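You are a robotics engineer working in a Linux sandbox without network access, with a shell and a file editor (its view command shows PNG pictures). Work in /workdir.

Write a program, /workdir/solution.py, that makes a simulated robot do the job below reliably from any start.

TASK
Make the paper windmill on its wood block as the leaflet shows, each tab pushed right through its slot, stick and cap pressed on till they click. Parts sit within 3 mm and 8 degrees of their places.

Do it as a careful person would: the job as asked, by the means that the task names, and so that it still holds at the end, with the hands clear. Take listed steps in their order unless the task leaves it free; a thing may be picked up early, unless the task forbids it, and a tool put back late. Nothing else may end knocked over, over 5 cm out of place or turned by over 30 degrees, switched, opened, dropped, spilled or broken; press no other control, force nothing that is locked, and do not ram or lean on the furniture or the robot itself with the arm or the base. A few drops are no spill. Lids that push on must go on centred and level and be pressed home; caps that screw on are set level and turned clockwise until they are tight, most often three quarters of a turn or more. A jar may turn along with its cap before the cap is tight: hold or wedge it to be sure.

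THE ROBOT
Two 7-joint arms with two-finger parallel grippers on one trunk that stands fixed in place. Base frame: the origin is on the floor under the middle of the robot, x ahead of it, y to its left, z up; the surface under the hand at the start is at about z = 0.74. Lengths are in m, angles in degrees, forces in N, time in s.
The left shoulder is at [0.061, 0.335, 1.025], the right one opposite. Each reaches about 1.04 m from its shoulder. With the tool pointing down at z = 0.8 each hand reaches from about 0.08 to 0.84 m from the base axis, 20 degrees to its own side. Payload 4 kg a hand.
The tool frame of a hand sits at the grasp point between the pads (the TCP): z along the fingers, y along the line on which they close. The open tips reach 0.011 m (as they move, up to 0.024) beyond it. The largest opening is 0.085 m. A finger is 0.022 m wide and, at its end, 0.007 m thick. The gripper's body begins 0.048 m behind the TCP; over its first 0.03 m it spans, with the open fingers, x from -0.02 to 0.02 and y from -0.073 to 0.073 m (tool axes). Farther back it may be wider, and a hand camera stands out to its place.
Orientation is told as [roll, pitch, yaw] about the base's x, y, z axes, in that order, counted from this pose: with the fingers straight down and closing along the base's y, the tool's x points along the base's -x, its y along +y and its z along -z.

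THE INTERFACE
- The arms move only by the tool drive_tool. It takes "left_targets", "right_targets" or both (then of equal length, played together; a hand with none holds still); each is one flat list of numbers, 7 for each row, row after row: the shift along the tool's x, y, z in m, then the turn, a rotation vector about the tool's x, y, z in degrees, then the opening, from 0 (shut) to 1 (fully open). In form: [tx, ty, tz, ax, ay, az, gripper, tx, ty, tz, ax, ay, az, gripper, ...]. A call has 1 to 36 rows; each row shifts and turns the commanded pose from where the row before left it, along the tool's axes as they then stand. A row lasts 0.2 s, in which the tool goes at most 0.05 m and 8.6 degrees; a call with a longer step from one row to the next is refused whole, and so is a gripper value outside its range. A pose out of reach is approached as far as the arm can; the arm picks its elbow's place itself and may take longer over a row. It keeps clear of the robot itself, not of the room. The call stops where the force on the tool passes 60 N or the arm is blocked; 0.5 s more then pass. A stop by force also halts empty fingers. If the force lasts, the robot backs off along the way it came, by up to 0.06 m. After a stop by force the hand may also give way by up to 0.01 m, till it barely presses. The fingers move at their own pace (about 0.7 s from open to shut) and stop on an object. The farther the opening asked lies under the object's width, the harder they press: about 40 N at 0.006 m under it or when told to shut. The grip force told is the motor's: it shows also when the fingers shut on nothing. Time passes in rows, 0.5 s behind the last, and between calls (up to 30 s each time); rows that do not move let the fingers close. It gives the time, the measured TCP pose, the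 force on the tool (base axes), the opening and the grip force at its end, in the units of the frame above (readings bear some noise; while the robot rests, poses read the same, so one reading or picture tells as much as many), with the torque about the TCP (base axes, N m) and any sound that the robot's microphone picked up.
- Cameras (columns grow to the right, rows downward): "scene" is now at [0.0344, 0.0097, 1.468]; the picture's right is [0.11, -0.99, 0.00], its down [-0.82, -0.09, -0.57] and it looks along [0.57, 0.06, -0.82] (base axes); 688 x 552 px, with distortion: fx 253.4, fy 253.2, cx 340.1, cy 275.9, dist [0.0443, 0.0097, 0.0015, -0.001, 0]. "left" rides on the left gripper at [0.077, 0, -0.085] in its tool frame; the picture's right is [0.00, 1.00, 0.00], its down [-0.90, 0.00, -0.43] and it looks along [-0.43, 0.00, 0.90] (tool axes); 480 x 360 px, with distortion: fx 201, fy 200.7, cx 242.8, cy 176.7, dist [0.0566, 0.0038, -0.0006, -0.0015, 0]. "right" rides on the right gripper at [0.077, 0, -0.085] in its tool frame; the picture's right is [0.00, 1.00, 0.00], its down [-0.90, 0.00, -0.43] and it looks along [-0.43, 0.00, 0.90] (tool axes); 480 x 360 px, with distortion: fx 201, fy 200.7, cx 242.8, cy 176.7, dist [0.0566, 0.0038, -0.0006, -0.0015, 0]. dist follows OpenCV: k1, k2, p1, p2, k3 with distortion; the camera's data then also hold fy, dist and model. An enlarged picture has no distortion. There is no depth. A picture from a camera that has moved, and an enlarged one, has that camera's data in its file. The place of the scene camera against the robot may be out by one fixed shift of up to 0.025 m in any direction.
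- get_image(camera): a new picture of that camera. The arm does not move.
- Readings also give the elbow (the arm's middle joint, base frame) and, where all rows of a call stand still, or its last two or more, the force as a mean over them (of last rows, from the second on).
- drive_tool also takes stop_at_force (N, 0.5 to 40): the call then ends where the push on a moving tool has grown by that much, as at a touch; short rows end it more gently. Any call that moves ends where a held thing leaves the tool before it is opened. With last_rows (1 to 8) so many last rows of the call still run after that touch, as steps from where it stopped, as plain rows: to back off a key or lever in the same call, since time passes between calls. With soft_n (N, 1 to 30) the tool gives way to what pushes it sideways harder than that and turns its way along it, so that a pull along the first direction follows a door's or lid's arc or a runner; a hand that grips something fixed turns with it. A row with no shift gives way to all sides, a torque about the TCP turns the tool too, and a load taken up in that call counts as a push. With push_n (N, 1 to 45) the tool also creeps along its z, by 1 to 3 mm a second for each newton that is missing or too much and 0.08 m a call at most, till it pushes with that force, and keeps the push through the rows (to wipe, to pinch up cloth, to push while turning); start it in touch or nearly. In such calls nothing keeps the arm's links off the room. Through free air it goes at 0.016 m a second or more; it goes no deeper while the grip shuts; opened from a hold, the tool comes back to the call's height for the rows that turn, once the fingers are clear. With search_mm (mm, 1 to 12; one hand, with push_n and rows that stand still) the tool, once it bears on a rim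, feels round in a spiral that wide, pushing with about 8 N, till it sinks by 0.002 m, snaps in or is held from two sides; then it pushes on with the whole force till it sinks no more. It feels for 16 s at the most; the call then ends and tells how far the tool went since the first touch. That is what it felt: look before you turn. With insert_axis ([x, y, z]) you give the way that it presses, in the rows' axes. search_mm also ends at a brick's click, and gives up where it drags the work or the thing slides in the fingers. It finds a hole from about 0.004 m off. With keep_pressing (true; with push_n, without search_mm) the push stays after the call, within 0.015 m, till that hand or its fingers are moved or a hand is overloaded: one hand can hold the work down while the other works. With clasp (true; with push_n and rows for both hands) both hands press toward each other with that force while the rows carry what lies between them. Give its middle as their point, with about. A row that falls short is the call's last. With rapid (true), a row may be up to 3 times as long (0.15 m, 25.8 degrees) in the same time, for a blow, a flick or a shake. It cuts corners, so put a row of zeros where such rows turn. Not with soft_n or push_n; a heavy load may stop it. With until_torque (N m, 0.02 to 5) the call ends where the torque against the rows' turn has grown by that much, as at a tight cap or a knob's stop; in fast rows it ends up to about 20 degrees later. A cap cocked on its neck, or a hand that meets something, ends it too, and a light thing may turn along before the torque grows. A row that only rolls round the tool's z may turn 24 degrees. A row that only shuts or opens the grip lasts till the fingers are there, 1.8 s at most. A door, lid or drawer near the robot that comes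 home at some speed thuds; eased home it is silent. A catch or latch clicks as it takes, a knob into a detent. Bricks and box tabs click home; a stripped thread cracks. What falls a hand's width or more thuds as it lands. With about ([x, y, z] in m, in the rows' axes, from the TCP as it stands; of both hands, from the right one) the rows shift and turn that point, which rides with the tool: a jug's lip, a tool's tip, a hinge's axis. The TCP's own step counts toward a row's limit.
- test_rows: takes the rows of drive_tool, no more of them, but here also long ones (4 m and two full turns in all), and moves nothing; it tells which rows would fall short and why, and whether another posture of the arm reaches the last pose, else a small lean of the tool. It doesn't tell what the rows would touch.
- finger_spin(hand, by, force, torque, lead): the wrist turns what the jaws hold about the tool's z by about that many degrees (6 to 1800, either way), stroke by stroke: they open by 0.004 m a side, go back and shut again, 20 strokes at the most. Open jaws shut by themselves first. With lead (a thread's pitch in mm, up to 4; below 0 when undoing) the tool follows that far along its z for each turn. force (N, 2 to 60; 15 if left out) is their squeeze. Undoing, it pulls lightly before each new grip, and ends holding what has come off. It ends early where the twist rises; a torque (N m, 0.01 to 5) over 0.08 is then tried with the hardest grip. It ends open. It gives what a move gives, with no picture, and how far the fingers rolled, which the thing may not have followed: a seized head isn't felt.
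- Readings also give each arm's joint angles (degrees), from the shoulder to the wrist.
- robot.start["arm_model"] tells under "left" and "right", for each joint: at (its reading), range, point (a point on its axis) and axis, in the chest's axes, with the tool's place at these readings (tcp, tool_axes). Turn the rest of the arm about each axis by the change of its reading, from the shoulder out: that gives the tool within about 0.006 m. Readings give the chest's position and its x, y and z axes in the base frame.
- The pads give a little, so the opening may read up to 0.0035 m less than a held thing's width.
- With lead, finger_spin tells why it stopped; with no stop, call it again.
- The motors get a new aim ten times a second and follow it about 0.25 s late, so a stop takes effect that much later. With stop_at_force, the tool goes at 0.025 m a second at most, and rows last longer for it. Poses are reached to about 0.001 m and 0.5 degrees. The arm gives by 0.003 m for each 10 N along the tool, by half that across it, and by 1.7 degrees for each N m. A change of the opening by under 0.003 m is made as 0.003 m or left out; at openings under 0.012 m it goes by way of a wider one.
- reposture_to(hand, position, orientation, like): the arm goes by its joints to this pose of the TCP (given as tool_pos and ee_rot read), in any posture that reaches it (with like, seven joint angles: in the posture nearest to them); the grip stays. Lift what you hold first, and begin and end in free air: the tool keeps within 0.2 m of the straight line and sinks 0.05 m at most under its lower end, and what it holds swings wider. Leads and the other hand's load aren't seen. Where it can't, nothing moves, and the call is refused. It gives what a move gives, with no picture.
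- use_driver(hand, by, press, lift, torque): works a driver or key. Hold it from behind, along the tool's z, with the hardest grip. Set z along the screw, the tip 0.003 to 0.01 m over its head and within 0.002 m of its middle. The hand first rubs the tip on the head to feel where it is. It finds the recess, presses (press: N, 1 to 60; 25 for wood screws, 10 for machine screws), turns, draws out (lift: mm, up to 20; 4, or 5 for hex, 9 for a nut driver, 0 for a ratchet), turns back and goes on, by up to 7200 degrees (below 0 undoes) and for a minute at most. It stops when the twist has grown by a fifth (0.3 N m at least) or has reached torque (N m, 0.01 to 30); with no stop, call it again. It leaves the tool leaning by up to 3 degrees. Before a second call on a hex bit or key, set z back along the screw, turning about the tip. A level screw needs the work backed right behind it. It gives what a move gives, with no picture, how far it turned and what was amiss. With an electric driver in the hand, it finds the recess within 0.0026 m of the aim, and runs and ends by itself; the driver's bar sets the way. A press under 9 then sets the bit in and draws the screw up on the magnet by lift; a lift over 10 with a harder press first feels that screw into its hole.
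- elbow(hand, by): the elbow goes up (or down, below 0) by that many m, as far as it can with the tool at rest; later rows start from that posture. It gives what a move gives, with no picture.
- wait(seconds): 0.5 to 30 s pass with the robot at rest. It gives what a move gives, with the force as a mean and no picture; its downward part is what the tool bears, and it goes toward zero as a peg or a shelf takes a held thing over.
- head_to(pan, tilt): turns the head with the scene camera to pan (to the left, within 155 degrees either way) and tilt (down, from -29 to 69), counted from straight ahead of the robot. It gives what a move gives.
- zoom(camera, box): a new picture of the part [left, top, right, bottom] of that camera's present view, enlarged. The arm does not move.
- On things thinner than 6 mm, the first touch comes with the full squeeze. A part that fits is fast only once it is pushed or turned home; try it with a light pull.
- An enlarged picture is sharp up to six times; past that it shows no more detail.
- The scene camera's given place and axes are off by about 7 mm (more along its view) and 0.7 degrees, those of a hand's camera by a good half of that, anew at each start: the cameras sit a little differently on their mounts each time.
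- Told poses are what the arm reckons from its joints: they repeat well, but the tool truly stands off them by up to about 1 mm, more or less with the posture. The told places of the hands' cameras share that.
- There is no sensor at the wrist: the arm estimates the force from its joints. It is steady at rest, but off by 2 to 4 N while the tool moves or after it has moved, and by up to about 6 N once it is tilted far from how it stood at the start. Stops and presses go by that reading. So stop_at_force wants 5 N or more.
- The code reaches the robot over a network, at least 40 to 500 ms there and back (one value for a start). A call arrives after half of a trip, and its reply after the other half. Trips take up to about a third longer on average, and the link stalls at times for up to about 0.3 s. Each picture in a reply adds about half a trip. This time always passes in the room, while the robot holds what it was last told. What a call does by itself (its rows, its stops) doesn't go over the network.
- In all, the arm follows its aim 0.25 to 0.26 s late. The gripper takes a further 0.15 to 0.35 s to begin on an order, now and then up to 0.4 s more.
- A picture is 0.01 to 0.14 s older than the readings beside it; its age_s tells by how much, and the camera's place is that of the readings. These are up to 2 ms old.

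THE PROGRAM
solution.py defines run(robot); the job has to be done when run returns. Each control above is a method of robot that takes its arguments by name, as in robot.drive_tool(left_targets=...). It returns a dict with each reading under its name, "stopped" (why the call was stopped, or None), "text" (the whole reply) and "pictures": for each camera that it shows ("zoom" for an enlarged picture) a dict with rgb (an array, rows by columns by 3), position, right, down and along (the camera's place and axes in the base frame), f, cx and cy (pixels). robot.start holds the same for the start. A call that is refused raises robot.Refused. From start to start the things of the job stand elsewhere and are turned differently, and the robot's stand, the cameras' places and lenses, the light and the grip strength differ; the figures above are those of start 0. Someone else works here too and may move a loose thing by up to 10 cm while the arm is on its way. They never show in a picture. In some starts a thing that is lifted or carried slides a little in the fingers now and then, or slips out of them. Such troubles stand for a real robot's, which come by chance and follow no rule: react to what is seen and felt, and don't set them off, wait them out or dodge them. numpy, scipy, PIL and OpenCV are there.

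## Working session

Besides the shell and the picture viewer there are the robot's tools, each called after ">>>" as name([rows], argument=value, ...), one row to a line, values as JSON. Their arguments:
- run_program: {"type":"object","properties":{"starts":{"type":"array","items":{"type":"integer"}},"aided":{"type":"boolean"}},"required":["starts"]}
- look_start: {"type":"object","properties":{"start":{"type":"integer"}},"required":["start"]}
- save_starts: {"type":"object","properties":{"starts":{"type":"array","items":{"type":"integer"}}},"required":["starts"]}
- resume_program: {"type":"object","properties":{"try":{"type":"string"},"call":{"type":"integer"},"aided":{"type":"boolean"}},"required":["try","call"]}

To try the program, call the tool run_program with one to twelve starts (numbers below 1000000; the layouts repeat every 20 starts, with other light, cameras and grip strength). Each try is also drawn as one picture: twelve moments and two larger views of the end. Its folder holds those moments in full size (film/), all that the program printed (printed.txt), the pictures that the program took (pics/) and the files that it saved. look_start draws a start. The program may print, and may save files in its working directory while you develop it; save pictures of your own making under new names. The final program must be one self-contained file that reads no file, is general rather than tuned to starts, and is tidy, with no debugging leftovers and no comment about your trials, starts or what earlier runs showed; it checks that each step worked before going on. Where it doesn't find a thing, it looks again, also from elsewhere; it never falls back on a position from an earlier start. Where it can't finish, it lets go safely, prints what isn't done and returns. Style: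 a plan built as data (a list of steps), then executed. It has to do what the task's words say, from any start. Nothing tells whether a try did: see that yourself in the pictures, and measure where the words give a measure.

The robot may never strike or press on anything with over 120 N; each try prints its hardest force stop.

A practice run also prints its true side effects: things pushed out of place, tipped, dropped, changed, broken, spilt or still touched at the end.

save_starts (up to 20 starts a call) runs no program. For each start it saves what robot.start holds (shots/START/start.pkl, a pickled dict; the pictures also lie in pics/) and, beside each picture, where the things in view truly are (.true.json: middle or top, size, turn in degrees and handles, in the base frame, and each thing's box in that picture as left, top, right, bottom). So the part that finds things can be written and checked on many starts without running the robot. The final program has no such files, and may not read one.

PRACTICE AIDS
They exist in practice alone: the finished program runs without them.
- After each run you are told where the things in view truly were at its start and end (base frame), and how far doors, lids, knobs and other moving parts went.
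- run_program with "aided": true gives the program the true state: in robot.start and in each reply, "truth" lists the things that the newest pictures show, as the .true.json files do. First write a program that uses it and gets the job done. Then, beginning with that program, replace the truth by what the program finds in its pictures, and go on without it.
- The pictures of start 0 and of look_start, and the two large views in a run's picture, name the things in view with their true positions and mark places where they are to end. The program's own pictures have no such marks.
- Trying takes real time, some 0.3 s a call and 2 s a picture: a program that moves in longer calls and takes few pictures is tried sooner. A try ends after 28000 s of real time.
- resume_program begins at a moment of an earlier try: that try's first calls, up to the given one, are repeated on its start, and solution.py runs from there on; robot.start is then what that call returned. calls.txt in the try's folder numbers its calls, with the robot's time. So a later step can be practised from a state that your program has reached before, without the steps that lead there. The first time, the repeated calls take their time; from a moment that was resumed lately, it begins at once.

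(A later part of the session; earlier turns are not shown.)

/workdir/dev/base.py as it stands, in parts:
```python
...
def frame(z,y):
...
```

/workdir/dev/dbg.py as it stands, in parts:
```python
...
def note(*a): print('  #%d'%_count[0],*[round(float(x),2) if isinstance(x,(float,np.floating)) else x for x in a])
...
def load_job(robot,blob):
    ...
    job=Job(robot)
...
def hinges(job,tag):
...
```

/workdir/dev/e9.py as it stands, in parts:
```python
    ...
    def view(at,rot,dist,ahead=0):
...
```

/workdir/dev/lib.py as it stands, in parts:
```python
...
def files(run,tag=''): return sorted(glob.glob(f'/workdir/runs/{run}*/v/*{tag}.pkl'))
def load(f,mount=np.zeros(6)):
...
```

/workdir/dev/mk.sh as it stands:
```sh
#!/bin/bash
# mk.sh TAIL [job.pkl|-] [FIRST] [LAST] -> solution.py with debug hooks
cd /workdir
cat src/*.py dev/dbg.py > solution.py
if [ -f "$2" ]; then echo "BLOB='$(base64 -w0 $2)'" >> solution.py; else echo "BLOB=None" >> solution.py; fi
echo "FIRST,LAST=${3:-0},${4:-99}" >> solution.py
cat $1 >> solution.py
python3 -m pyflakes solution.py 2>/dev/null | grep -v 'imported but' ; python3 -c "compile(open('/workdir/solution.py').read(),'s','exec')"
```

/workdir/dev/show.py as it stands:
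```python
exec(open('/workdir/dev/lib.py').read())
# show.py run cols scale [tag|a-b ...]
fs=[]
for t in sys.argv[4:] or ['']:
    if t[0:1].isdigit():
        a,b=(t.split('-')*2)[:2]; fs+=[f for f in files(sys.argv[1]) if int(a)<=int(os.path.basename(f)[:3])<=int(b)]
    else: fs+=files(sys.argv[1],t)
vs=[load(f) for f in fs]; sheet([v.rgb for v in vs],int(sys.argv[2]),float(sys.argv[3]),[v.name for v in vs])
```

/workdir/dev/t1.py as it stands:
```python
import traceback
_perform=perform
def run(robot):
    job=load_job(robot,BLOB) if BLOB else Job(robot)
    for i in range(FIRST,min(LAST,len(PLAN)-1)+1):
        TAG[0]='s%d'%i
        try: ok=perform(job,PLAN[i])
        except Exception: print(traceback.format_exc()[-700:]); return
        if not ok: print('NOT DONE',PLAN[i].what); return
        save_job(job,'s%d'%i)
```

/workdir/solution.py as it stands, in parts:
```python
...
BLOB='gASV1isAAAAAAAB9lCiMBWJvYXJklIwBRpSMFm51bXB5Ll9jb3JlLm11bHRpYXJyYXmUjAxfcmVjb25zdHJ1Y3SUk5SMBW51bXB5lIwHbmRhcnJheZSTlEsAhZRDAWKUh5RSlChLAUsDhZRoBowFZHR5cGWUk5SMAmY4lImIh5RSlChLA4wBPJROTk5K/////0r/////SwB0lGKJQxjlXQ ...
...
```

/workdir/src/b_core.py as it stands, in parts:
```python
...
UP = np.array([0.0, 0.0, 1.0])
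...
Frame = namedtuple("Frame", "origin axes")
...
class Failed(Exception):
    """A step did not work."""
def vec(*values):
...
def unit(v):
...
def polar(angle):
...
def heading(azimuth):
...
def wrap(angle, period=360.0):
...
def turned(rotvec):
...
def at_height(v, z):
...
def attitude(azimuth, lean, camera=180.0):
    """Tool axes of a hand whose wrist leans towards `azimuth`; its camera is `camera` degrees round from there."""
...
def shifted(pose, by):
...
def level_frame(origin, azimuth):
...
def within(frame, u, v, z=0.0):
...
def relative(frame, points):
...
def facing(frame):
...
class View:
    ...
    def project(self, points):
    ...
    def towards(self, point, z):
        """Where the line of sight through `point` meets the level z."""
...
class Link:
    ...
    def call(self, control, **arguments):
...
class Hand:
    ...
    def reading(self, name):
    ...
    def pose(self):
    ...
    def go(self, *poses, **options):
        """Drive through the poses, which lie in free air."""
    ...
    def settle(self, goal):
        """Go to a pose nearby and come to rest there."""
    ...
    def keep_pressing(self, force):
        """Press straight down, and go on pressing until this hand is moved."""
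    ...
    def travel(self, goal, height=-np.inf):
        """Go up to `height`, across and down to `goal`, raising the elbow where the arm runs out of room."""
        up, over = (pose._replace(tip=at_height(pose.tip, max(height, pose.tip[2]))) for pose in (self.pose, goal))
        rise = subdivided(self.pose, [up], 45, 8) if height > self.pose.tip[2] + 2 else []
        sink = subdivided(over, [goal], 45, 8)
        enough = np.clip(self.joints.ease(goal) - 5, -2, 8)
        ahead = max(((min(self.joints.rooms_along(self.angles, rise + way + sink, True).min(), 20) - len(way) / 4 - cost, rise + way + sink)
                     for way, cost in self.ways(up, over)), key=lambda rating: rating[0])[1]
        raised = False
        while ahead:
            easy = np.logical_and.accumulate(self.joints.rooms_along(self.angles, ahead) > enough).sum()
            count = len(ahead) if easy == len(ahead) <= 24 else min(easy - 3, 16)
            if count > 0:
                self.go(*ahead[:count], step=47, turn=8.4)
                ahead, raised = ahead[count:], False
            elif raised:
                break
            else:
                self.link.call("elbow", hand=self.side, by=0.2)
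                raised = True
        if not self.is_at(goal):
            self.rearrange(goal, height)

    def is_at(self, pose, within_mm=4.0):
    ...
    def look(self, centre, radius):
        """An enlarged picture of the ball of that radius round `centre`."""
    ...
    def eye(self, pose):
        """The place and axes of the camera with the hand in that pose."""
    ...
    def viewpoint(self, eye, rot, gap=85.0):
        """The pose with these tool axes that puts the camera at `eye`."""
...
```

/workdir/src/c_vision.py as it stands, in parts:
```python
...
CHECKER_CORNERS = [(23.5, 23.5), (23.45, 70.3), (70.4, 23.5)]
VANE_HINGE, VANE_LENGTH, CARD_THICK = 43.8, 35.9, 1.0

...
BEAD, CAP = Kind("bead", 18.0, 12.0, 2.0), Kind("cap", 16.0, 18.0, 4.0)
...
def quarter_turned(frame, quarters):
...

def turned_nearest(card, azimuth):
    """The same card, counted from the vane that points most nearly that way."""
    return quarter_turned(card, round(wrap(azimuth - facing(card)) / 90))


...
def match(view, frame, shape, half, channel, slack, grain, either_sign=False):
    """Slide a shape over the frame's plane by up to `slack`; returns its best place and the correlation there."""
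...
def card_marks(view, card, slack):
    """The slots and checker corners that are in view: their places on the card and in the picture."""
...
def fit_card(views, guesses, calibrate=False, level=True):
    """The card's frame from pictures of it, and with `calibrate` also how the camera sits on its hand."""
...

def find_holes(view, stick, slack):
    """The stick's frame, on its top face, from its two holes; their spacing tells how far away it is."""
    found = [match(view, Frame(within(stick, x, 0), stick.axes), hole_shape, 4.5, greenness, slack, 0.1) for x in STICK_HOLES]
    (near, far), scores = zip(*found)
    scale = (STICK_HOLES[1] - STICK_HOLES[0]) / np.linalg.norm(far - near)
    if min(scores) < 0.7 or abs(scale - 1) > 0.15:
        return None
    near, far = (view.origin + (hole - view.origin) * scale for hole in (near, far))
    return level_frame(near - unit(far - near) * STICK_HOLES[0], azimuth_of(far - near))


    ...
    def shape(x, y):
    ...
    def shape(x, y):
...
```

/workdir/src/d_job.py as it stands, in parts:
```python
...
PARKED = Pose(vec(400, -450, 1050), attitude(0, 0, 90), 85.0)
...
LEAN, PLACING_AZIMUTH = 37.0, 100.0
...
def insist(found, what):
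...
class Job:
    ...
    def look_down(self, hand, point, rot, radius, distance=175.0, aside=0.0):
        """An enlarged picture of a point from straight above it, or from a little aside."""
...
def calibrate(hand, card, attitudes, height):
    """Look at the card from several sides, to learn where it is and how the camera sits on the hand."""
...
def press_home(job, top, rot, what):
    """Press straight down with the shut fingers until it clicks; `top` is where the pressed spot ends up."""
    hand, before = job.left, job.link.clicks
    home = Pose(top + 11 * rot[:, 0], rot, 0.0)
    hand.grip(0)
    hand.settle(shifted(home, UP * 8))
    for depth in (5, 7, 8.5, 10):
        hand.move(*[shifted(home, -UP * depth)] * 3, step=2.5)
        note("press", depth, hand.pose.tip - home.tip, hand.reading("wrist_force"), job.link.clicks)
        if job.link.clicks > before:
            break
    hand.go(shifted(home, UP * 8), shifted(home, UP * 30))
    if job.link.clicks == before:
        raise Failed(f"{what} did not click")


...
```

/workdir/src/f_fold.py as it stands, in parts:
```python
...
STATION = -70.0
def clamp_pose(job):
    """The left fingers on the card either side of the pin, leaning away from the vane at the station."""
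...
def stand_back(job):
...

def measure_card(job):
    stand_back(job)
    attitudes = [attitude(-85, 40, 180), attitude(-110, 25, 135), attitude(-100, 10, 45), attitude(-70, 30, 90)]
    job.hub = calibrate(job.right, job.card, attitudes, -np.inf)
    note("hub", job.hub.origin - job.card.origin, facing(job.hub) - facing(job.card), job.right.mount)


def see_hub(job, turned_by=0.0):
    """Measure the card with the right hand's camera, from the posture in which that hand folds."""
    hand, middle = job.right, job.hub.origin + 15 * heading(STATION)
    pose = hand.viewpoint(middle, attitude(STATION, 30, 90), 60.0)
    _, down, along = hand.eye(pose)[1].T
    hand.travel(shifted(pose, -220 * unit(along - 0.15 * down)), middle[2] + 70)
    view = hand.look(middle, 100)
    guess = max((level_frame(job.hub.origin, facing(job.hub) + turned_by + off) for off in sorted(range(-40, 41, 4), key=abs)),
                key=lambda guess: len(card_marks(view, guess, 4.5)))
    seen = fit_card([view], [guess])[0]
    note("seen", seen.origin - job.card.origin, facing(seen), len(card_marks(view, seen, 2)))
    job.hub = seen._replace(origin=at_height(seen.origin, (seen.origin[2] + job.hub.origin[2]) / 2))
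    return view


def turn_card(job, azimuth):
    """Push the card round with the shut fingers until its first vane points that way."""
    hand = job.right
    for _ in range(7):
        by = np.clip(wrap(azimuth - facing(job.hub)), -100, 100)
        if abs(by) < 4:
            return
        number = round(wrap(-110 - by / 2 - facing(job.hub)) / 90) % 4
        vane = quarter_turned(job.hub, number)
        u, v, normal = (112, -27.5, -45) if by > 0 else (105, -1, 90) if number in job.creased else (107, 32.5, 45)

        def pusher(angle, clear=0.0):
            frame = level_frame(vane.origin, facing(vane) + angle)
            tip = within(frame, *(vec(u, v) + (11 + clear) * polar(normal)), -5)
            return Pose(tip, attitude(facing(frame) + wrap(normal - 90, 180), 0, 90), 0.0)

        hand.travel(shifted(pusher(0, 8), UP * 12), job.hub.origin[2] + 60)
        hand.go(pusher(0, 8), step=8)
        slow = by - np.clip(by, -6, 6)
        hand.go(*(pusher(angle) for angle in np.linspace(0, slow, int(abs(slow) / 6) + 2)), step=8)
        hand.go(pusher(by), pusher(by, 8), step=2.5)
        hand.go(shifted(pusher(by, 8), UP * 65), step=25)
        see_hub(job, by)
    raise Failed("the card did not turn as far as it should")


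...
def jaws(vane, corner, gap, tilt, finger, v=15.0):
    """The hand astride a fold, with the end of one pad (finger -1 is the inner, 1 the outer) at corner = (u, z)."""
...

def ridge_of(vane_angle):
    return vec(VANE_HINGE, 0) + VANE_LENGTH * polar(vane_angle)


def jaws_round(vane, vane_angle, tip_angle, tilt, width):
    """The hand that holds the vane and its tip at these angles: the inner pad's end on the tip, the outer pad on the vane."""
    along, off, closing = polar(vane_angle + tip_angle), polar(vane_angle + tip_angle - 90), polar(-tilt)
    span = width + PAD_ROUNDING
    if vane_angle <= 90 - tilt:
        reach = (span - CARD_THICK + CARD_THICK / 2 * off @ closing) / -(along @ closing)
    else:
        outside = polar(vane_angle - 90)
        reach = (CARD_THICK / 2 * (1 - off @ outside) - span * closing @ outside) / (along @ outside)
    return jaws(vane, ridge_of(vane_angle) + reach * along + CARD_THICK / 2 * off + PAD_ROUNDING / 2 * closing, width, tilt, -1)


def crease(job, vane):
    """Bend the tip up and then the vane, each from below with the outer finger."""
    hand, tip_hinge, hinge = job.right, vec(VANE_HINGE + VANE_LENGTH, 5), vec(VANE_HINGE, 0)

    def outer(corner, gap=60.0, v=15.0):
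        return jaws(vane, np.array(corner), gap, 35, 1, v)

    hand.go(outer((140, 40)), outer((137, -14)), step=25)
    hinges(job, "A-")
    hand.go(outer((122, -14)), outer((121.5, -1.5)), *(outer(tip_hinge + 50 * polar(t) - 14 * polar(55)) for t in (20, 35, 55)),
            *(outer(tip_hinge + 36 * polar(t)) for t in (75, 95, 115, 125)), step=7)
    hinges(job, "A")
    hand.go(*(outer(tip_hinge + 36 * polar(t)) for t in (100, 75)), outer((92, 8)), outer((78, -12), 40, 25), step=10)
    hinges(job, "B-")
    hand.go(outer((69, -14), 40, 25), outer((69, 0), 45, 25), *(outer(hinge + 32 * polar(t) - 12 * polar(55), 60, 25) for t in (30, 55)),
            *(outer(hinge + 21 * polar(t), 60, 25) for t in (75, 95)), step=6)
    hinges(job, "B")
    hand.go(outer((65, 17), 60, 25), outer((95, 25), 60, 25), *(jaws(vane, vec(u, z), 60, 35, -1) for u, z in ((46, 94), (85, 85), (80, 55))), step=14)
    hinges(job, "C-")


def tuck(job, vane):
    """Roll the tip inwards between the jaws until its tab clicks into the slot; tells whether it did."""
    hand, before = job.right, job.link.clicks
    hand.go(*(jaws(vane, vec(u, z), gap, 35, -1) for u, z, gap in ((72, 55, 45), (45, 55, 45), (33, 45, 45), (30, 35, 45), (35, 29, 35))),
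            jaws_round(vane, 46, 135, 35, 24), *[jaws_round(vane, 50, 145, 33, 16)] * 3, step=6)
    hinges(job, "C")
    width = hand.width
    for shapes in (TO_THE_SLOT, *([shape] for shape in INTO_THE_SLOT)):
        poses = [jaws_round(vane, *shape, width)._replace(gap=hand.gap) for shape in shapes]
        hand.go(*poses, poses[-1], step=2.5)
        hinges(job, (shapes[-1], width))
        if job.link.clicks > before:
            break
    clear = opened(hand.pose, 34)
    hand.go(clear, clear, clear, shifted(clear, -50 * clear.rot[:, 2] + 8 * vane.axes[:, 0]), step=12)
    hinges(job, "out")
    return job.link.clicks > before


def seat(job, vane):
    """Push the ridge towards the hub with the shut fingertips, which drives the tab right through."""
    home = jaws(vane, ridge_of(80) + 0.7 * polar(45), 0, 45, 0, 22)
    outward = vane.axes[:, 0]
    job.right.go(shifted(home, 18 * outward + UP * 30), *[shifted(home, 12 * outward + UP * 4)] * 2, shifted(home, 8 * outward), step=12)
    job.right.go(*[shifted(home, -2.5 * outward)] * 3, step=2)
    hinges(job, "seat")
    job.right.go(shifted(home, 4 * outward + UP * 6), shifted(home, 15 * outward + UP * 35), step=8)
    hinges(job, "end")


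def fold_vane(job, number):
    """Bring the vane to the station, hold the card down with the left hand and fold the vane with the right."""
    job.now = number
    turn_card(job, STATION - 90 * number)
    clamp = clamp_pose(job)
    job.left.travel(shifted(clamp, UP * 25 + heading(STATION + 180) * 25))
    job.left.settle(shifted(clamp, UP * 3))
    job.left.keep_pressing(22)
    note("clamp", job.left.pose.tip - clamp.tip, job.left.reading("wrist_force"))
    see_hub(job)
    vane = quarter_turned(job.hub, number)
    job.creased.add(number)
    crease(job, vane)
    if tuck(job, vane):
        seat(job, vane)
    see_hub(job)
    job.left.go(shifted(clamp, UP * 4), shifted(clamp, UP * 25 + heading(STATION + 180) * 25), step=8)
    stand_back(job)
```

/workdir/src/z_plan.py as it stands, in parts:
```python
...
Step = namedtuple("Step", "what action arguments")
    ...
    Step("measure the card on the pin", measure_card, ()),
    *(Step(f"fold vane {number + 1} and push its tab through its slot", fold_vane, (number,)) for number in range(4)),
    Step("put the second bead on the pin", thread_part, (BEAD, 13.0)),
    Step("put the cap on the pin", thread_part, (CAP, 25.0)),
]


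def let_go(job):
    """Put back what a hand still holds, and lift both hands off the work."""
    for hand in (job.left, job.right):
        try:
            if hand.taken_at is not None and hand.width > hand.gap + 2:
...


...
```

```bash
cd /workdir; grep -v " A\| B\|C-" runs/026_start5/printed.txt | head -24 | cut -c1-130; python3 dev/show.py 026 3 0.9 178-210; grep -E "^(20[0-4]) " runs/026_start5/log.txt | cut -c1-150
```

```text
  #103 seen [1.33 1.48 1.02] -71.35 16
  #106 clamp [ 1.23 -0.47 -0.8 ] [-6.7  7.3 22.2]
  #108 seen [ 1.55 -0.76 -0.47] -71.76 12
  #114 C 53.1 142.0 yaw -72.0 tilt 0 FR [0.5, -0.5, 0.1] FL [-5.5, 6.7, 22.3] clicks 0
  #115 ((66, 155, 22), 15.6) 71.7 153.0 yaw -71.0 tilt 1 FR [-0.4, -2.3, -0.3] FL [-5.3, 6.7, 21.9] clicks 1
  #116 out 71.6 153.0 yaw -71.0 tilt 1 FR [-0.8, 0.7, -1.2] FL [-5.3, 6.5, 21.8] clicks 1
  #118 seat 71.6 153.0 yaw -71.0 tilt 1 FR [0.7, -0.6, 0.7] FL [-5.4, 6.8, 22.0] clicks 1
  #119 end 71.6 153.0 yaw -71.0 tilt 1 FR [0.4, 1.1, -1.9] FL [-5.4, 6.7, 22.5] clicks 1
  #121 seen [ 2.42 -0.67 -0.39] -70.98 9
== saved s7 after call 123 t 217.2
  #130 seen [0.47 1.27 1.04] -159.2 13
  #133 clamp [ 2.59 -1.95 -0.58] [-3.8  5.8 21.8]
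  #135 seen [ 2.39 -0.8  -0.07] -159.29 8
  #141 C 54.1 140.4 yaw -159.0 tilt 1 FR [-0.2, -0.6, 1.2] FL [-3.0, 4.9, 22.2] clicks 1
  #142 ((66, 155, 22), 16.0) 68.9 152.7 yaw -159.0 tilt 1 FR [0.3, -2.3, -1.7] FL [-3.0, 4.7, 21.9] clicks 1
  #143 ((69, 153.5, 20), 16.0) 71.9 152.0 yaw -159.0 tilt 1 FR [0.3, -2.7, -1.9] FL [-3.2, 5.2, 21.7] clicks 1
  #144 ((72, 152.5, 18), 16.0) 73.4 151.8 yaw -159.0 tilt 1 FR [2.5, -3.7, -0.8] FL [-3.8, 5.2, 22.2] clicks 2
  #145 out 73.4 151.8 yaw -159.0 tilt 1 FR [-1.2, 0.8, -0.2] FL [-2.7, 4.5, 22.0] clicks 2
  #147 seat 73.4 151.7 yaw -159.0 tilt 1 FR [-2.1, -0.3, 0.5] FL [-2.9, 4.9, 22.4] clicks 2
  #148 end 73.4 151.7 yaw -159.0 tilt 1 FR [0.6, 0.7, -1.5] FL [-2.7, 4.8, 22.4] clicks 2
  #150 seen [ 2.68 -0.7  -0.33] -158.47 5
== saved s8 after call 152 t 281.0
  #159 seen [0.31 1.23 1.14] 111.54 9
  #162 clamp [ 2.71 -1.32 -0.81] [-5.2  4.7 22.1]
200 s10 393.1 r 2 [ 607.6 -214.5  837.6] [-20.2, -0.4, -159.2] w 0.016 F [1.8, -3.7, 0.0] J [ 16  52  30  73 -43  75  43] E [ 382 -242 1281]  heard: c
201 s10 395.6 r 8 [ 616.7 -238.4  885. ] [-20.1, -0.3, -159.2] w 0.034 F [0.6, -0.4, 0.6] J [ 14  50  32  68 -41  82  42] E [ 376 -256 1292] 
202 s10 398.0 r 9 [ 624.  -237.8  859.6] [-45.1, 0.3, -158.8] w 0.0 F [-0.1, 1.0, -0.5] J [ -2  63  20  55 -52  97  47] E [ 435 -349 1214] 
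203 s10 400.0 r 7 [ 620.2 -228.3  859.5] [-45.1, 0.0, -159.2] w 0.0 F [0.9, -0.7, -1.3] J [ -1  62  22  57 -54  96  48] E [ 434 -339 1218] 
204 s10 401.8 r 6 [ 627.1 -245.1  895.6] [-45.0, 0.0, -159.2] w 0.0 F [0.0, -1.1, -2.1] J [ -3  61  21  53 -53 101  44] E [ 429 -352 1227] 
```

View /tmp/m.png

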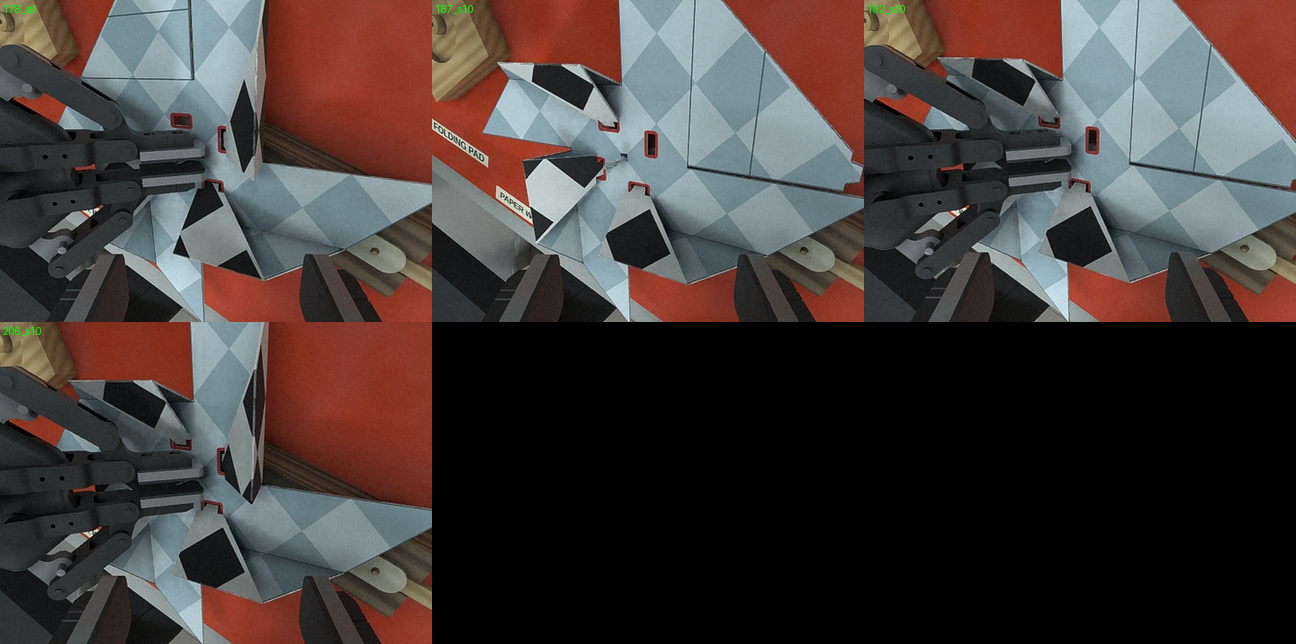

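```bash
cd /workdir; cat > dev/x1.py <<'E'
def run(robot):
    job=load_job(robot,BLOB); job.now=0; h=job.right; h.gap=34.; TAG[0]='x'
    job.hub=level_frame(job.card.origin+vec(1.55,-0.76,0.25),-71.76)
    vane=job.hub; out=vane.axes[:,0]
    h.look(within(vane,30,10,10),50)
    home=jaws(vane,vec(50.5,31.5),0,45,0,22)
    h.go(shifted(home,18*out+UP*30),*[shifted(home,16*out+UP*4)]*2,shifted(home,14*out),step=12)
    for d in (10,8,6,4,2,0,-1.5,-3,-4.5):
        h.go(*[shifted(home,d*out)]*3,step=2); hinges(job,(d,relative(vane,h.pose.tip).round(1)))
        if d in (6,0): h.look(within(vane,40,15,25),35)
    h.go(shifted(home,6*out+UP*6),shifted(home,15*out+UP*35),step=8); hinges(job,'end')
    for i in range(3): job.link.call('wait',seconds=30); hinges(job,'wait')
E
dev/mk.sh dev/x1.py runs/026_start5/job_s7.pkl
```

```text
(no output)
```

>>> resume_program(try="026_start5", call=116, aided=true)

```text
start 5: the program ran to its end; ended at 313 s after 17 calls; force stops 0; side effects: pw wheel is still touched; picture: runs/027_start5/film.png
truly, at the start (base frame, m): hub bead middle [0.543, 0.384, 0.748], turned -178.0 degrees; hub bead middle [0.64, 0.303, 0.757], turned 37.0 degrees; windmill card middle [0.575, 0.065, 0.776], turned -45.0 degrees; pinned stick middle [0.577, 0.23, 0.781], turned 0.0 degrees; pin cap middle [0.71, 0.324, 0.76], turned 125.0 degrees; windmill card fourth tip middle [0.521, -0.021, 0.776], turned to -0.0 degrees (shut 149.0, open 0.0); windmill card third vane middle [0.503, 0.079, 0.776], turned to -0.0 degrees (shut 80.0, open 0.0); windmill card third tip middle [0.489, 0.119, 0.776], turned to -0.0 degrees (shut 149.0, open 0.0); windmill card fourth vane middle [0.561, -0.007, 0.776], turned to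 -0.0 degrees (shut 80.0, open 0.0); windmill card second vane middle [0.589, 0.137, 0.776], turned to -0.0 degrees (shut 80.0, open 0.0); paper windmill board middle [0.575, -0.055, 0.765], turned -90.0 degrees; windmill card second tip middle [0.629, 0.152, 0.776], turned to -0.0 degrees (shut 149.0, open 0.0); windmill card first vane middle [0.647, 0.051, 0.776], turned to -0.0 degrees (shut 80.0, open 0.0)
truly, at the end (base frame, m): hub bead middle [0.543, 0.384, 0.748], turned -178.0 degrees; windmill card middle [0.578, -0.176, 0.805], turned -70.0 degrees; pinned stick middle [0.576, -0.237, 0.809], turned -90.0 degrees; pin cap middle [0.71, 0.324, 0.76], turned 125.0 degrees; windmill card first tip middle [0.611, -0.201, 0.826], turned to 146.4 degrees (shut 149.0, open 0.0); windmill card first vane middle [0.631, -0.205, 0.822], turned to 84.1 degrees (shut 80.0, open 0.0); windmill card third vane middle [0.519, -0.132, 0.805], turned to -0.1 degrees (shut 80.0, open 0.0); windmill card second vane middle [0.621, -0.117, 0.805], turned to -0.0 degrees (shut 80.0, open 0.0); windmill card fourth vane middle [0.534, -0.235, 0.805], turned to -0.0 degrees (shut 80.0, open 0.0); windmill card third tip middle [0.522, -0.09, 0.805], turned to -0.0 degrees (shut 149.0, open 0.0); windmill card second tip middle [0.663, -0.121, 0.805], turned to -0.0 degrees (shut 149.0, open 0.0); windmill card fourth tip middle [0.492, -0.231, 0.805], turned to -0.0 degrees (shut 149.0, open 0.0); paper windmill board middle [0.575, -0.055, 0.765], turned -90.0 degrees; bamboo handle middle [0.575, -0.348, 0.791], turned -90.0 degrees; paper windmill leaflet middle [0.898, -0.128, 0.873], turned -95.0 degrees; model mill board middle [0.66, -0.055, 0.451], turned -90.0 degrees
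truly, parts that move: windmill card fourth tip turns from 149 (shut) to 0 (open) degrees: -0 at the start, -0 to -0 on the way, -0 at the end; windmill card third vane turns from 80 (shut) to 0 (open) degrees: -0 at the start, -0.1 to -0 on the way, -0.1 at the end; windmill card third tip turns from 149 (shut) to 0 (open) degrees: -0 at the start, -0 to -0 on the way, -0 at the end; windmill card fourth vane turns from 80 (shut) to 0 (open) degrees: -0 at the start, -0 to -0 on the way, -0 at the end; windmill card second vane turns from 80 (shut) to 0 (open) degrees: -0 at the start, -0 to -0 on the way, -0 at the end; windmill card second tip turns from 149 (shut) to 0 (open) degrees: -0 at the start, -0 to -0 on the way, -0 at the end; windmill card first vane turns from 80 (shut) to 0 (open) degrees: -0 at the start, -0 to 93.6 on the way, 84.1 at the end; windmill card first tip turns from 149 (shut) to 0 (open) degrees: -0 at the start, -0 to 153 on the way, 146.4 at the end
  #126 (10, array([60.7, 21.7, 31.6])) 71.6 153.0 yaw -71.0 tilt 1 FR [1.1, 0.0, -1.2] FL [-5.4, 6.7, 21.7] clicks 0
  #127 (8, array([58.6, 22. , 31.6])) 71.6 153.0 yaw -71.0 tilt 1 FR [1.7, 0.8, 0.2] FL [-5.3, 6.6, 22.3] clicks 0
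  #128 (6, array([57.3, 21.7, 31.4])) 71.6 153.0 yaw -71.0 tilt 1 FR [1.2, 0.5, 0.2] FL [-5.6, 6.8, 22.4] clicks 0
  #130 (4, array([55.7, 22.5, 32.5])) 72.7 153.0 yaw -71.0 tilt 2 FR [1.3, -2.5, 0.5] FL [-5.6, 6.7, 21.8] clicks 0
  #131 (2, array([53.7, 22.5, 32.5])) 76.2 152.0 yaw -71.0 tilt 2 FR [2.1, -4.2, 1.5] FL [-5.9, 6.9, 22.1] clicks 0
  #132 (0, array([52.5, 22.7, 32.6])) 78.1 151.5 yaw -71.0 tilt 1 FR [1.9, -4.7, 3.4] FL [-6.2, 7.3, 22.1] clicks 0
  #134 (-1.5, array([51.2, 22.4, 32.7])) 79.0 150.8 yaw -70.0 tilt 2 FR [4.9, -7.1, 5.3] FL [-7.0, 8.3, 22.6] clicks 0
  #135 (-3, array([47.5, 21.4, 32.4])) 84.9 146.0 yaw -71.0 tilt 1 FR [6.7, -6.6, 6.5] FL [-6.9, 9.0, 22.4] clicks 0
  #136 (-4.5, array([46.8, 22. , 32.2])) 84.9 146.0 yaw -70.0 tilt 1 FR [6.5, -7.2, 7.7] FL [-7.2, 9.7, 22.9] clicks 0
  #137 end 84.7 146.1 yaw -70.0 tilt 0 FR [0.8, 0.5, -2.2] FL [-5.7, 6.7, 19.8] clicks 0
  #138 wait 84.4 146.2 yaw -70.0 tilt 0 FR [1.0, 0.3, -2.1] FL [-5.0, 6.7, 20.9] clicks 0
  #139 wait 84.3 146.3 yaw -70.0 tilt 0 FR [0.9, 0.3, -2.0] FL [-5.0, 6.3, 21.3] clicks 0
  #140 wait 84.1 146.4 yaw -70.0 tilt 0 FR [1.0, 0.3, -2.0] FL [-4.9, 6.4, 21.2] clicks 0
```

```bash
cd /workdir; python3 - <<'E'
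p='src/c_vision.py'; s=open(p).read()
s=s.replace("VANE_HINGE, VANE_LENGTH, CARD_THICK = 43.8, 35.9, 1.0","VANE_HINGE, VANE_LENGTH, CARD_THICK, CARD_CORNER, CHECKER = 43.8, 35.9, 1.0, 139.5, 46.9")
s=s.replace('''def turned_nearest(''','''def ridge_of(vane_angle):
    """Where the hinge between a vane and its tip is, as (u, z)."""
    return vec(VANE_HINGE, 0) + VANE_LENGTH * polar(vane_angle)


def tip_plane(vane, vane_angle, tip_angle):
    """The frame of a folded tip, in which its points keep the (u, v) that they have on the flat card."""
    u, z = ridge_of(vane_angle) - (VANE_HINGE + VANE_LENGTH) * polar(vane_angle + tip_angle)
    return Frame(within(vane, u, 0, z), vane.axes @ turned(vec(0, -vane_angle - tip_angle, 0)))


def turned_nearest(''')
s=s.replace('''def find_holes(''','''def chequered(view, frame, us, vs):
    """How well a part of the card shows its checker pattern, from 0 to 1, if it lies in that frame."""
    u, v = np.array([(u, v) for u in range(*us, 2) for v in range(*vs, 2) if u + abs(v) < CARD_CORNER - 4]).T
    pixels = view.project(frame.origin + np.outer(u, frame.axes[:, 0]) + np.outer(v, frame.axes[:, 1]))
    seen = ((pixels >= 0) & (pixels <= np.array(view.rgb.shape[1::-1]) - 1)).all(1)
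    if seen.mean() < 0.6:
        return 0.0
    shades = ndimage.map_coordinates(view.rgb[..., 0].astype(float), pixels[seen].T[::-1], order=1)
    pattern = np.clip(8 * np.sin(np.pi * (u + v) / CHECKER) * np.sin(np.pi * (u - v) / CHECKER), -1, 1)
    return abs(np.corrcoef(shades + 1e-3 * v[seen], pattern[seen])[0, 1])


def find_turn(view, card):
    """The card on the pin, turned to where the four strips that never fold are seen."""
    def fit(frame):
        return sum(chequered(view, quarter_turned(frame, quarter), (47, 100), (-40, -3)) ** 4 for quarter in range(4))

    for offsets in (np.arange(-42, 43, 3.0), np.arange(-2, 2.1, 0.5)):
        card = max((level_frame(card.origin, facing(card) + off) for off in offsets), key=fit)
    return card if fit(card) > 0.3 else None


def tucked(view, vane):
    """Whether the vane's tip is seen where it lies when its tab is through the slot."""
    return max(chequered(view, tip_plane(vane, *angles), (83, 120), (4, 56)) for angles in ((74, 152), (80, 149), (85, 146)))


def find_holes(''')
open(p,'w').write(s)
p='src/f_fold.py'; s=open(p).read()
a=s.index("def ridge_of("); b=s.index("def jaws_round(")
s=s[:a]+s[b:]
open(p,'w').write(s)
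E
cat > /tmp/t.py <<'E'
exec(open('/workdir/dev/lib.py').read())
import time
for run in ('025','026'):
  d=pickle.load(open('/workdir/runs/026_start5/job_s7.pkl','rb')); m=d['_h']['right'][0]; o=d['hub'][1][0]
  for f in files(run):
    v=load(f,m); t=time.time()
    c=find_turn(v,level_frame(o+vec(-1,1,0),-80))
    if c is None: print(v.name,None); continue
    print(v.name,round(facing(c),1),np.array([chequered(v,quarter_turned(c,q),(47,100),(-40,-3)) for q in range(4)]),np.array([tucked(v,quarter_turned(c,q)) for q in range(4)]),round(time.time()-t,2))
E
python3 /tmp/t.py
```

```text
138_s8 -68.0 [0.65 0.   0.9  0.31] [0.5  0.28 0.16 0.92] 0.05
143_s8 None
164_s8 None
173_s9 -69.5 [0.78 0.   0.78 0.52] [0.57 0.18 0.91 0.37] 0.06
178_s9 -69.5 [0.82 0.   0.15 0.57] [0.43 0.26 0.21 0.31] 0.06
199_s9 -68.5 [0.89 0.   0.04 0.56] [0.87 0.28 0.15 0.36] 0.06
208_s10 None
213_s10 None
219_s10 -81.5 [0.44 0.84 0.26 0.24] [0.44 0.79 0.25 0.94] 0.05
225_s10 -81.0 [0.47 0.93 0.34 0.18] [0.47 0.87 0.27 0.96] 0.05
231_s10 -81.5 [0.45 0.93 0.34 0.21] [0.5  0.81 0.26 0.94] 0.06
103_s7 -71.5 [0.85 0.9  0.86 0.89] [0.51 0.21 0.27 0.16] 0.06
108_s7 -72.0 [0.88 0.95 0.18 0.8 ] [0.4  0.13 0.1  0.2 ] 0.06
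121_s7 -70.5 [0.89 0.85 0.11 0.84] [0.52 0.16 0.07 0.17] 0.06
130_s8 -68.5 [0.71 0.93 0.88 0.45] [0.55 0.34 0.2  0.9 ] 0.06
135_s8 -70.5 [0.49 0.94 0.15 0.25] [0.48 0.48 0.13 0.84] 0.06
150_s8 -67.5 [0.7  0.62 0.32 0.3 ] [0.49 0.4  0.2  0.9 ] 0.06
159_s9 -67.0 [0.59 0.92 0.78 0.04] [0.55 0.09 0.85 0.91] 0.06
164_s9 -69.0 [0.46 0.93 0.02 0.48] [0.36 0.18 0.18 0.94] 0.06
178_s9 -67.0 [0.55 0.83 0.15 0.41] [0.58 0.15 0.18 0.97] 0.06
187_s10 -68.0 [0.7  0.93 0.43 0.45] [0.55 0.91 0.91 0.92] 0.06
192_s10 -69.0 [0.62 0.93 0.23 0.37] [0.52 0.91 0.04 0.9 ] 0.06
206_s10 -68.0 [0.68 0.67 0.31 0.33] [0.75 0.86 0.1  0.95] 0.06
212_s10 -67.5 [0.68 0.66 0.33 0.31] [0.76 0.79 0.14 0.97] 0.06
218_s10 -68.0 [0.67 0.68 0.26 0.33] [0.73 0.83 0.06 0.95] 0.06
224_s10 -67.5 [0.68 0.66 0.31 0.33] [0.72 0.79 0.11 0.97] 0.06
```

```bash
cd /workdir; python3 - <<'E'
p='src/c_vision.py'; s=open(p).read()
s=s.replace("return card if fit(card) > 0.3 else None","return card if fit(card) > 0.15 else None")
s=s.replace('''    return max(chequered(view, tip_plane(vane, *angles), (83, 120), (4, 56)) for angles in ((74, 152), (80, 149), (85, 146)))
''','''    return max(chequered(view, tip_plane(vane, *angles), (83, 120), (4, 56)) for angles in ((74, 152), (80, 149), (85, 146))) > 0.72


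def find_pin_in_hub(view, card):
    """The pin, seen from straight above as a pale disc in the card's dark, square hole."""
    def shape(u, v):
        return np.maximum(np.maximum(np.abs(u), np.abs(v)) - 2.4, 1.7 - np.hypot(u, v))

    pin, score = match(view, card, shape, 4, brightness, 5, 0.1)
    note("pin in hub", pin - card.origin, score)
    return pin if score > 0.45 else None
''')
open(p,'w').write(s)

p='src/f_fold.py'; s=open(p).read()
a=s.index("def measure_card("); b=s.index("def turn_card(")
s=s[:a]+'''def measure_card(job):
    """The right hand learns how its camera sits, and where the card lies when it is held down."""
    stand_back(job)
    attitudes = [attitude(-85, 40, 180), attitude(-110, 25, 135), attitude(-100, 10, 45), attitude(-70, 30, 90)]
    hub = calibrate(job.right, job.card, attitudes, -np.inf)
    job.hub = hub._replace(origin=hub.origin - UP * 0.5)
    note("hub", job.hub.origin - job.card.origin, facing(job.hub) - facing(job.card), job.right.mount)


def see_hub(job, turned_by=0.0):
    """Measure the card with the right hand's camera, from the posture in which that hand folds."""
    hand, middle = job.right, job.hub.origin + 15 * heading(STATION)
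    pose = hand.viewpoint(middle, attitude(STATION, 30, 90), 60.0)
    _, down, along = hand.eye(pose)[1].T
    hand.travel(shifted(pose, -220 * unit(along - 0.15 * down)), middle[2] + 70)
    view = hand.look(middle, 100)
    hub = insist(find_turn(view, level_frame(job.hub.origin, facing(job.hub) + turned_by)), "the card on the pin")
    if len(card_marks(view, hub, 4.5)) > 3:
        seen = fit_card([view], [hub])[0]
        note("seen", seen.origin - job.card.origin, facing(seen), facing(seen) - facing(hub), len(card_marks(view, seen, 2)))
        hub = seen._replace(origin=view.towards(seen.origin, hub.origin[2]))
    job.hub, job.card = hub, job.card._replace(axes=hub.axes)
    return view


'''+s[b:]
s=s.replace('''    hand = job.right
    for _ in range(7):
        by = np.clip(wrap(azimuth - facing(job.hub)), -100, 100)
        if abs(by) < 4:
            return
''','''    hand, view = job.right, see_hub(job)
    for _ in range(7):
        by = np.clip(wrap(azimuth - facing(job.hub)), -100, 100)
        if abs(by) < 4:
            return view
''').replace("        see_hub(job, by)\n","        view = see_hub(job, by)\n")
s=s.replace('''"""Push the card round with the shut fingers until its first vane points that way."""''','''"""Push the card round with the shut fingers until its first vane points that way; returns the last picture."""''')
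a=s.index("def crease("); b=s.index("def tuck(")
s=s[:a]+'''def crease(job, vane, still_flat):
    """Bend the tip up and then the vane, each from below with the outer finger."""
    hand, tip_hinge, hinge = job.right, vec(VANE_HINGE + VANE_LENGTH, 5), vec(VANE_HINGE, 0)

    def outer(corner, gap=60.0, v=25.0):
        return jaws(vane, np.array(corner), gap, 35, 1, v)

    if still_flat:
        hand.go(outer((140, 40), v=15), outer((137, -14), v=15), step=25)
        arc = [(122, -14), (121.5, -1.5), *(tip_hinge + 50 * polar(t) - 14 * polar(55) for t in (20, 35, 55)),
               *(tip_hinge + 36 * polar(t) for t in (75, 95, 115, 125))]
        hand.go(*(outer(corner, v=15) for corner in arc), step=7)
        hinges(job, "A")
        hand.go(*(outer(tip_hinge + 36 * polar(t), v=15) for t in (100, 75)), outer((92, 8), v=15), outer((78, -12), 40), step=10)
        hand.go(outer((69, -14), 40), step=6)
    else:
        hand.go(outer((87, 60)), outer((87, 50)), outer((82, 5)), step=10)
    hand.go(outer((69, 0), 45), *(outer(hinge + 32 * polar(t) - 12 * polar(55)) for t in (30, 55)),
            *(outer(hinge + 21 * polar(t)) for t in (75, 95)), step=6)
    hinges(job, "B")
    hand.go(outer((65, 17)), outer((95, 25)), *(jaws(vane, vec(u, z), 60, 35, -1) for u, z in ((46, 94), (85, 85), (80, 55))), step=14)
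    hinges(job, "C-")


'''+s[b:]
s=s.replace('''its tab clicks into the slot; tells whether it did."""''','''its tab clicks into the slot."""''')
s=s.replace('''    hinges(job, "out")
    return job.link.clicks > before
''','''    if job.link.clicks == before:
        raise Failed("the tab did not click into its slot")
''')
a=s.index("def seat(")
s=s[:a]+'''def seat(job, vane):
    """Push the ridge towards the hub with the shut fingertips, which drives the tab right through."""
    def tips(u, z):
        return jaws(vane, vec(u, z), 0, 45, 0, 22)

    job.right.go(tips(70, 62), *[tips(67, 36)] * 2, tips(61, 31.5), step=12)
    job.right.go(*[tips(49.5, 31.5)] * 3, step=2)
    hinges(job, "seat")
    job.right.go(tips(56, 38), tips(66, 67), step=8)


def fold_vane(job, number, leave_at):
    """Hold the card down with the left hand, fold a vane with the right, and turn the card on to see the tab."""
    job.now = number
    stand_back(job)
    turn_card(job, STATION - 90 * number)
    clamp = clamp_pose(job)
    above = shifted(clamp, UP * 25 + heading(STATION + 180) * 25)
    job.left.travel(above)
    job.left.settle(shifted(clamp, UP * 3))
    job.left.keep_pressing(22)
    note("clamp", job.left.pose.tip - clamp.tip, job.left.reading("wrist_force"))
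    see_hub(job)
    vane, still_flat = quarter_turned(job.hub, number), number not in job.creased
    job.creased.add(number)
    crease(job, vane, still_flat)
    tuck(job, vane)
    seat(job, vane)
    job.left.go(shifted(clamp, UP * 4), above, step=8)
    stand_back(job)
    if not tucked(turn_card(job, leave_at), quarter_turned(job.hub, number)):
        raise Failed("the tab has come out of its slot")


# ---------------------------------------------------------------- finishing

def see_wheel(job):
    """Look straight down on the folded wheel with the left hand's camera, the right hand being out of the way."""
    job.right.travel(PARKED, job.clear_height)
    view = job.look_down(job.left, job.card.origin, attitude(PLACING_AZIMUTH, LEAN), 100, 230)
    job.card = insist(find_turn(view, job.card), "the wheel")
    note("wheel", facing(job.card), [max(chequered(view, tip_plane(quarter_turned(job.card, n), *angles), (83, 120), (4, 56)) for angles in ((74, 152), (80, 149), (85, 146))).round(2) for n in range(4)])
    return view


def locate_pin_again(job):
    see_wheel(job)
    view = job.look_down(job.left, job.card.origin, attitude(PLACING_AZIMUTH, LEAN), 15, 185)
    job.pin = at_height(insist(find_pin_in_hub(view, job.card), "the pin"), job.pin[2])


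def press_cap(job):
    press_home(job, job.pin + UP * (2 * BEAD.height + CARD_THICK + CAP.height), attitude(PLACING_AZIMUTH, LEAN), "the cap")


def check_windmill(job):
    see_wheel(job)
'''
open(p,'w').write(s)
p='src/z_plan.py'; s=open(p).read()
s=s.replace('''fold_vane, (number,)) for number in range(4)),
''','''fold_vane, (number, leave_at))
      for number, leave_at in enumerate((STATION - 90, STATION - 180, STATION - 270, -45))),
    Step("find the pin in the wheel", locate_pin_again, ()),
''').replace('''(CAP, 25.0)),
''','''(CAP, 25.0)),
    Step("press the cap on", press_cap, ()),
    Step("check the windmill", check_windmill, ()),
''').replace("for hand in (job.left, job.right):","for hand in (job.right, job.left):")
open(p,'w').write(s)
p='src/b_core.py'; s=open(p).read()
s=s.replace('''        up, over = (pose._replace(tip=at_height(pose.tip, max(height, pose.tip[2]))) for pose in (self.pose, goal))
        rise =''','''        if self.is_at(goal, 1.5) and self.gap == goal.gap:
            return
        up, over = (pose._replace(tip=at_height(pose.tip, max(height, pose.tip[2]))) for pose in (self.pose, goal))
        rise =''')
open(p,'w').write(s)
E
dev/mk.sh dev/t1.py - 0 99
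```

```text
(no output)
```

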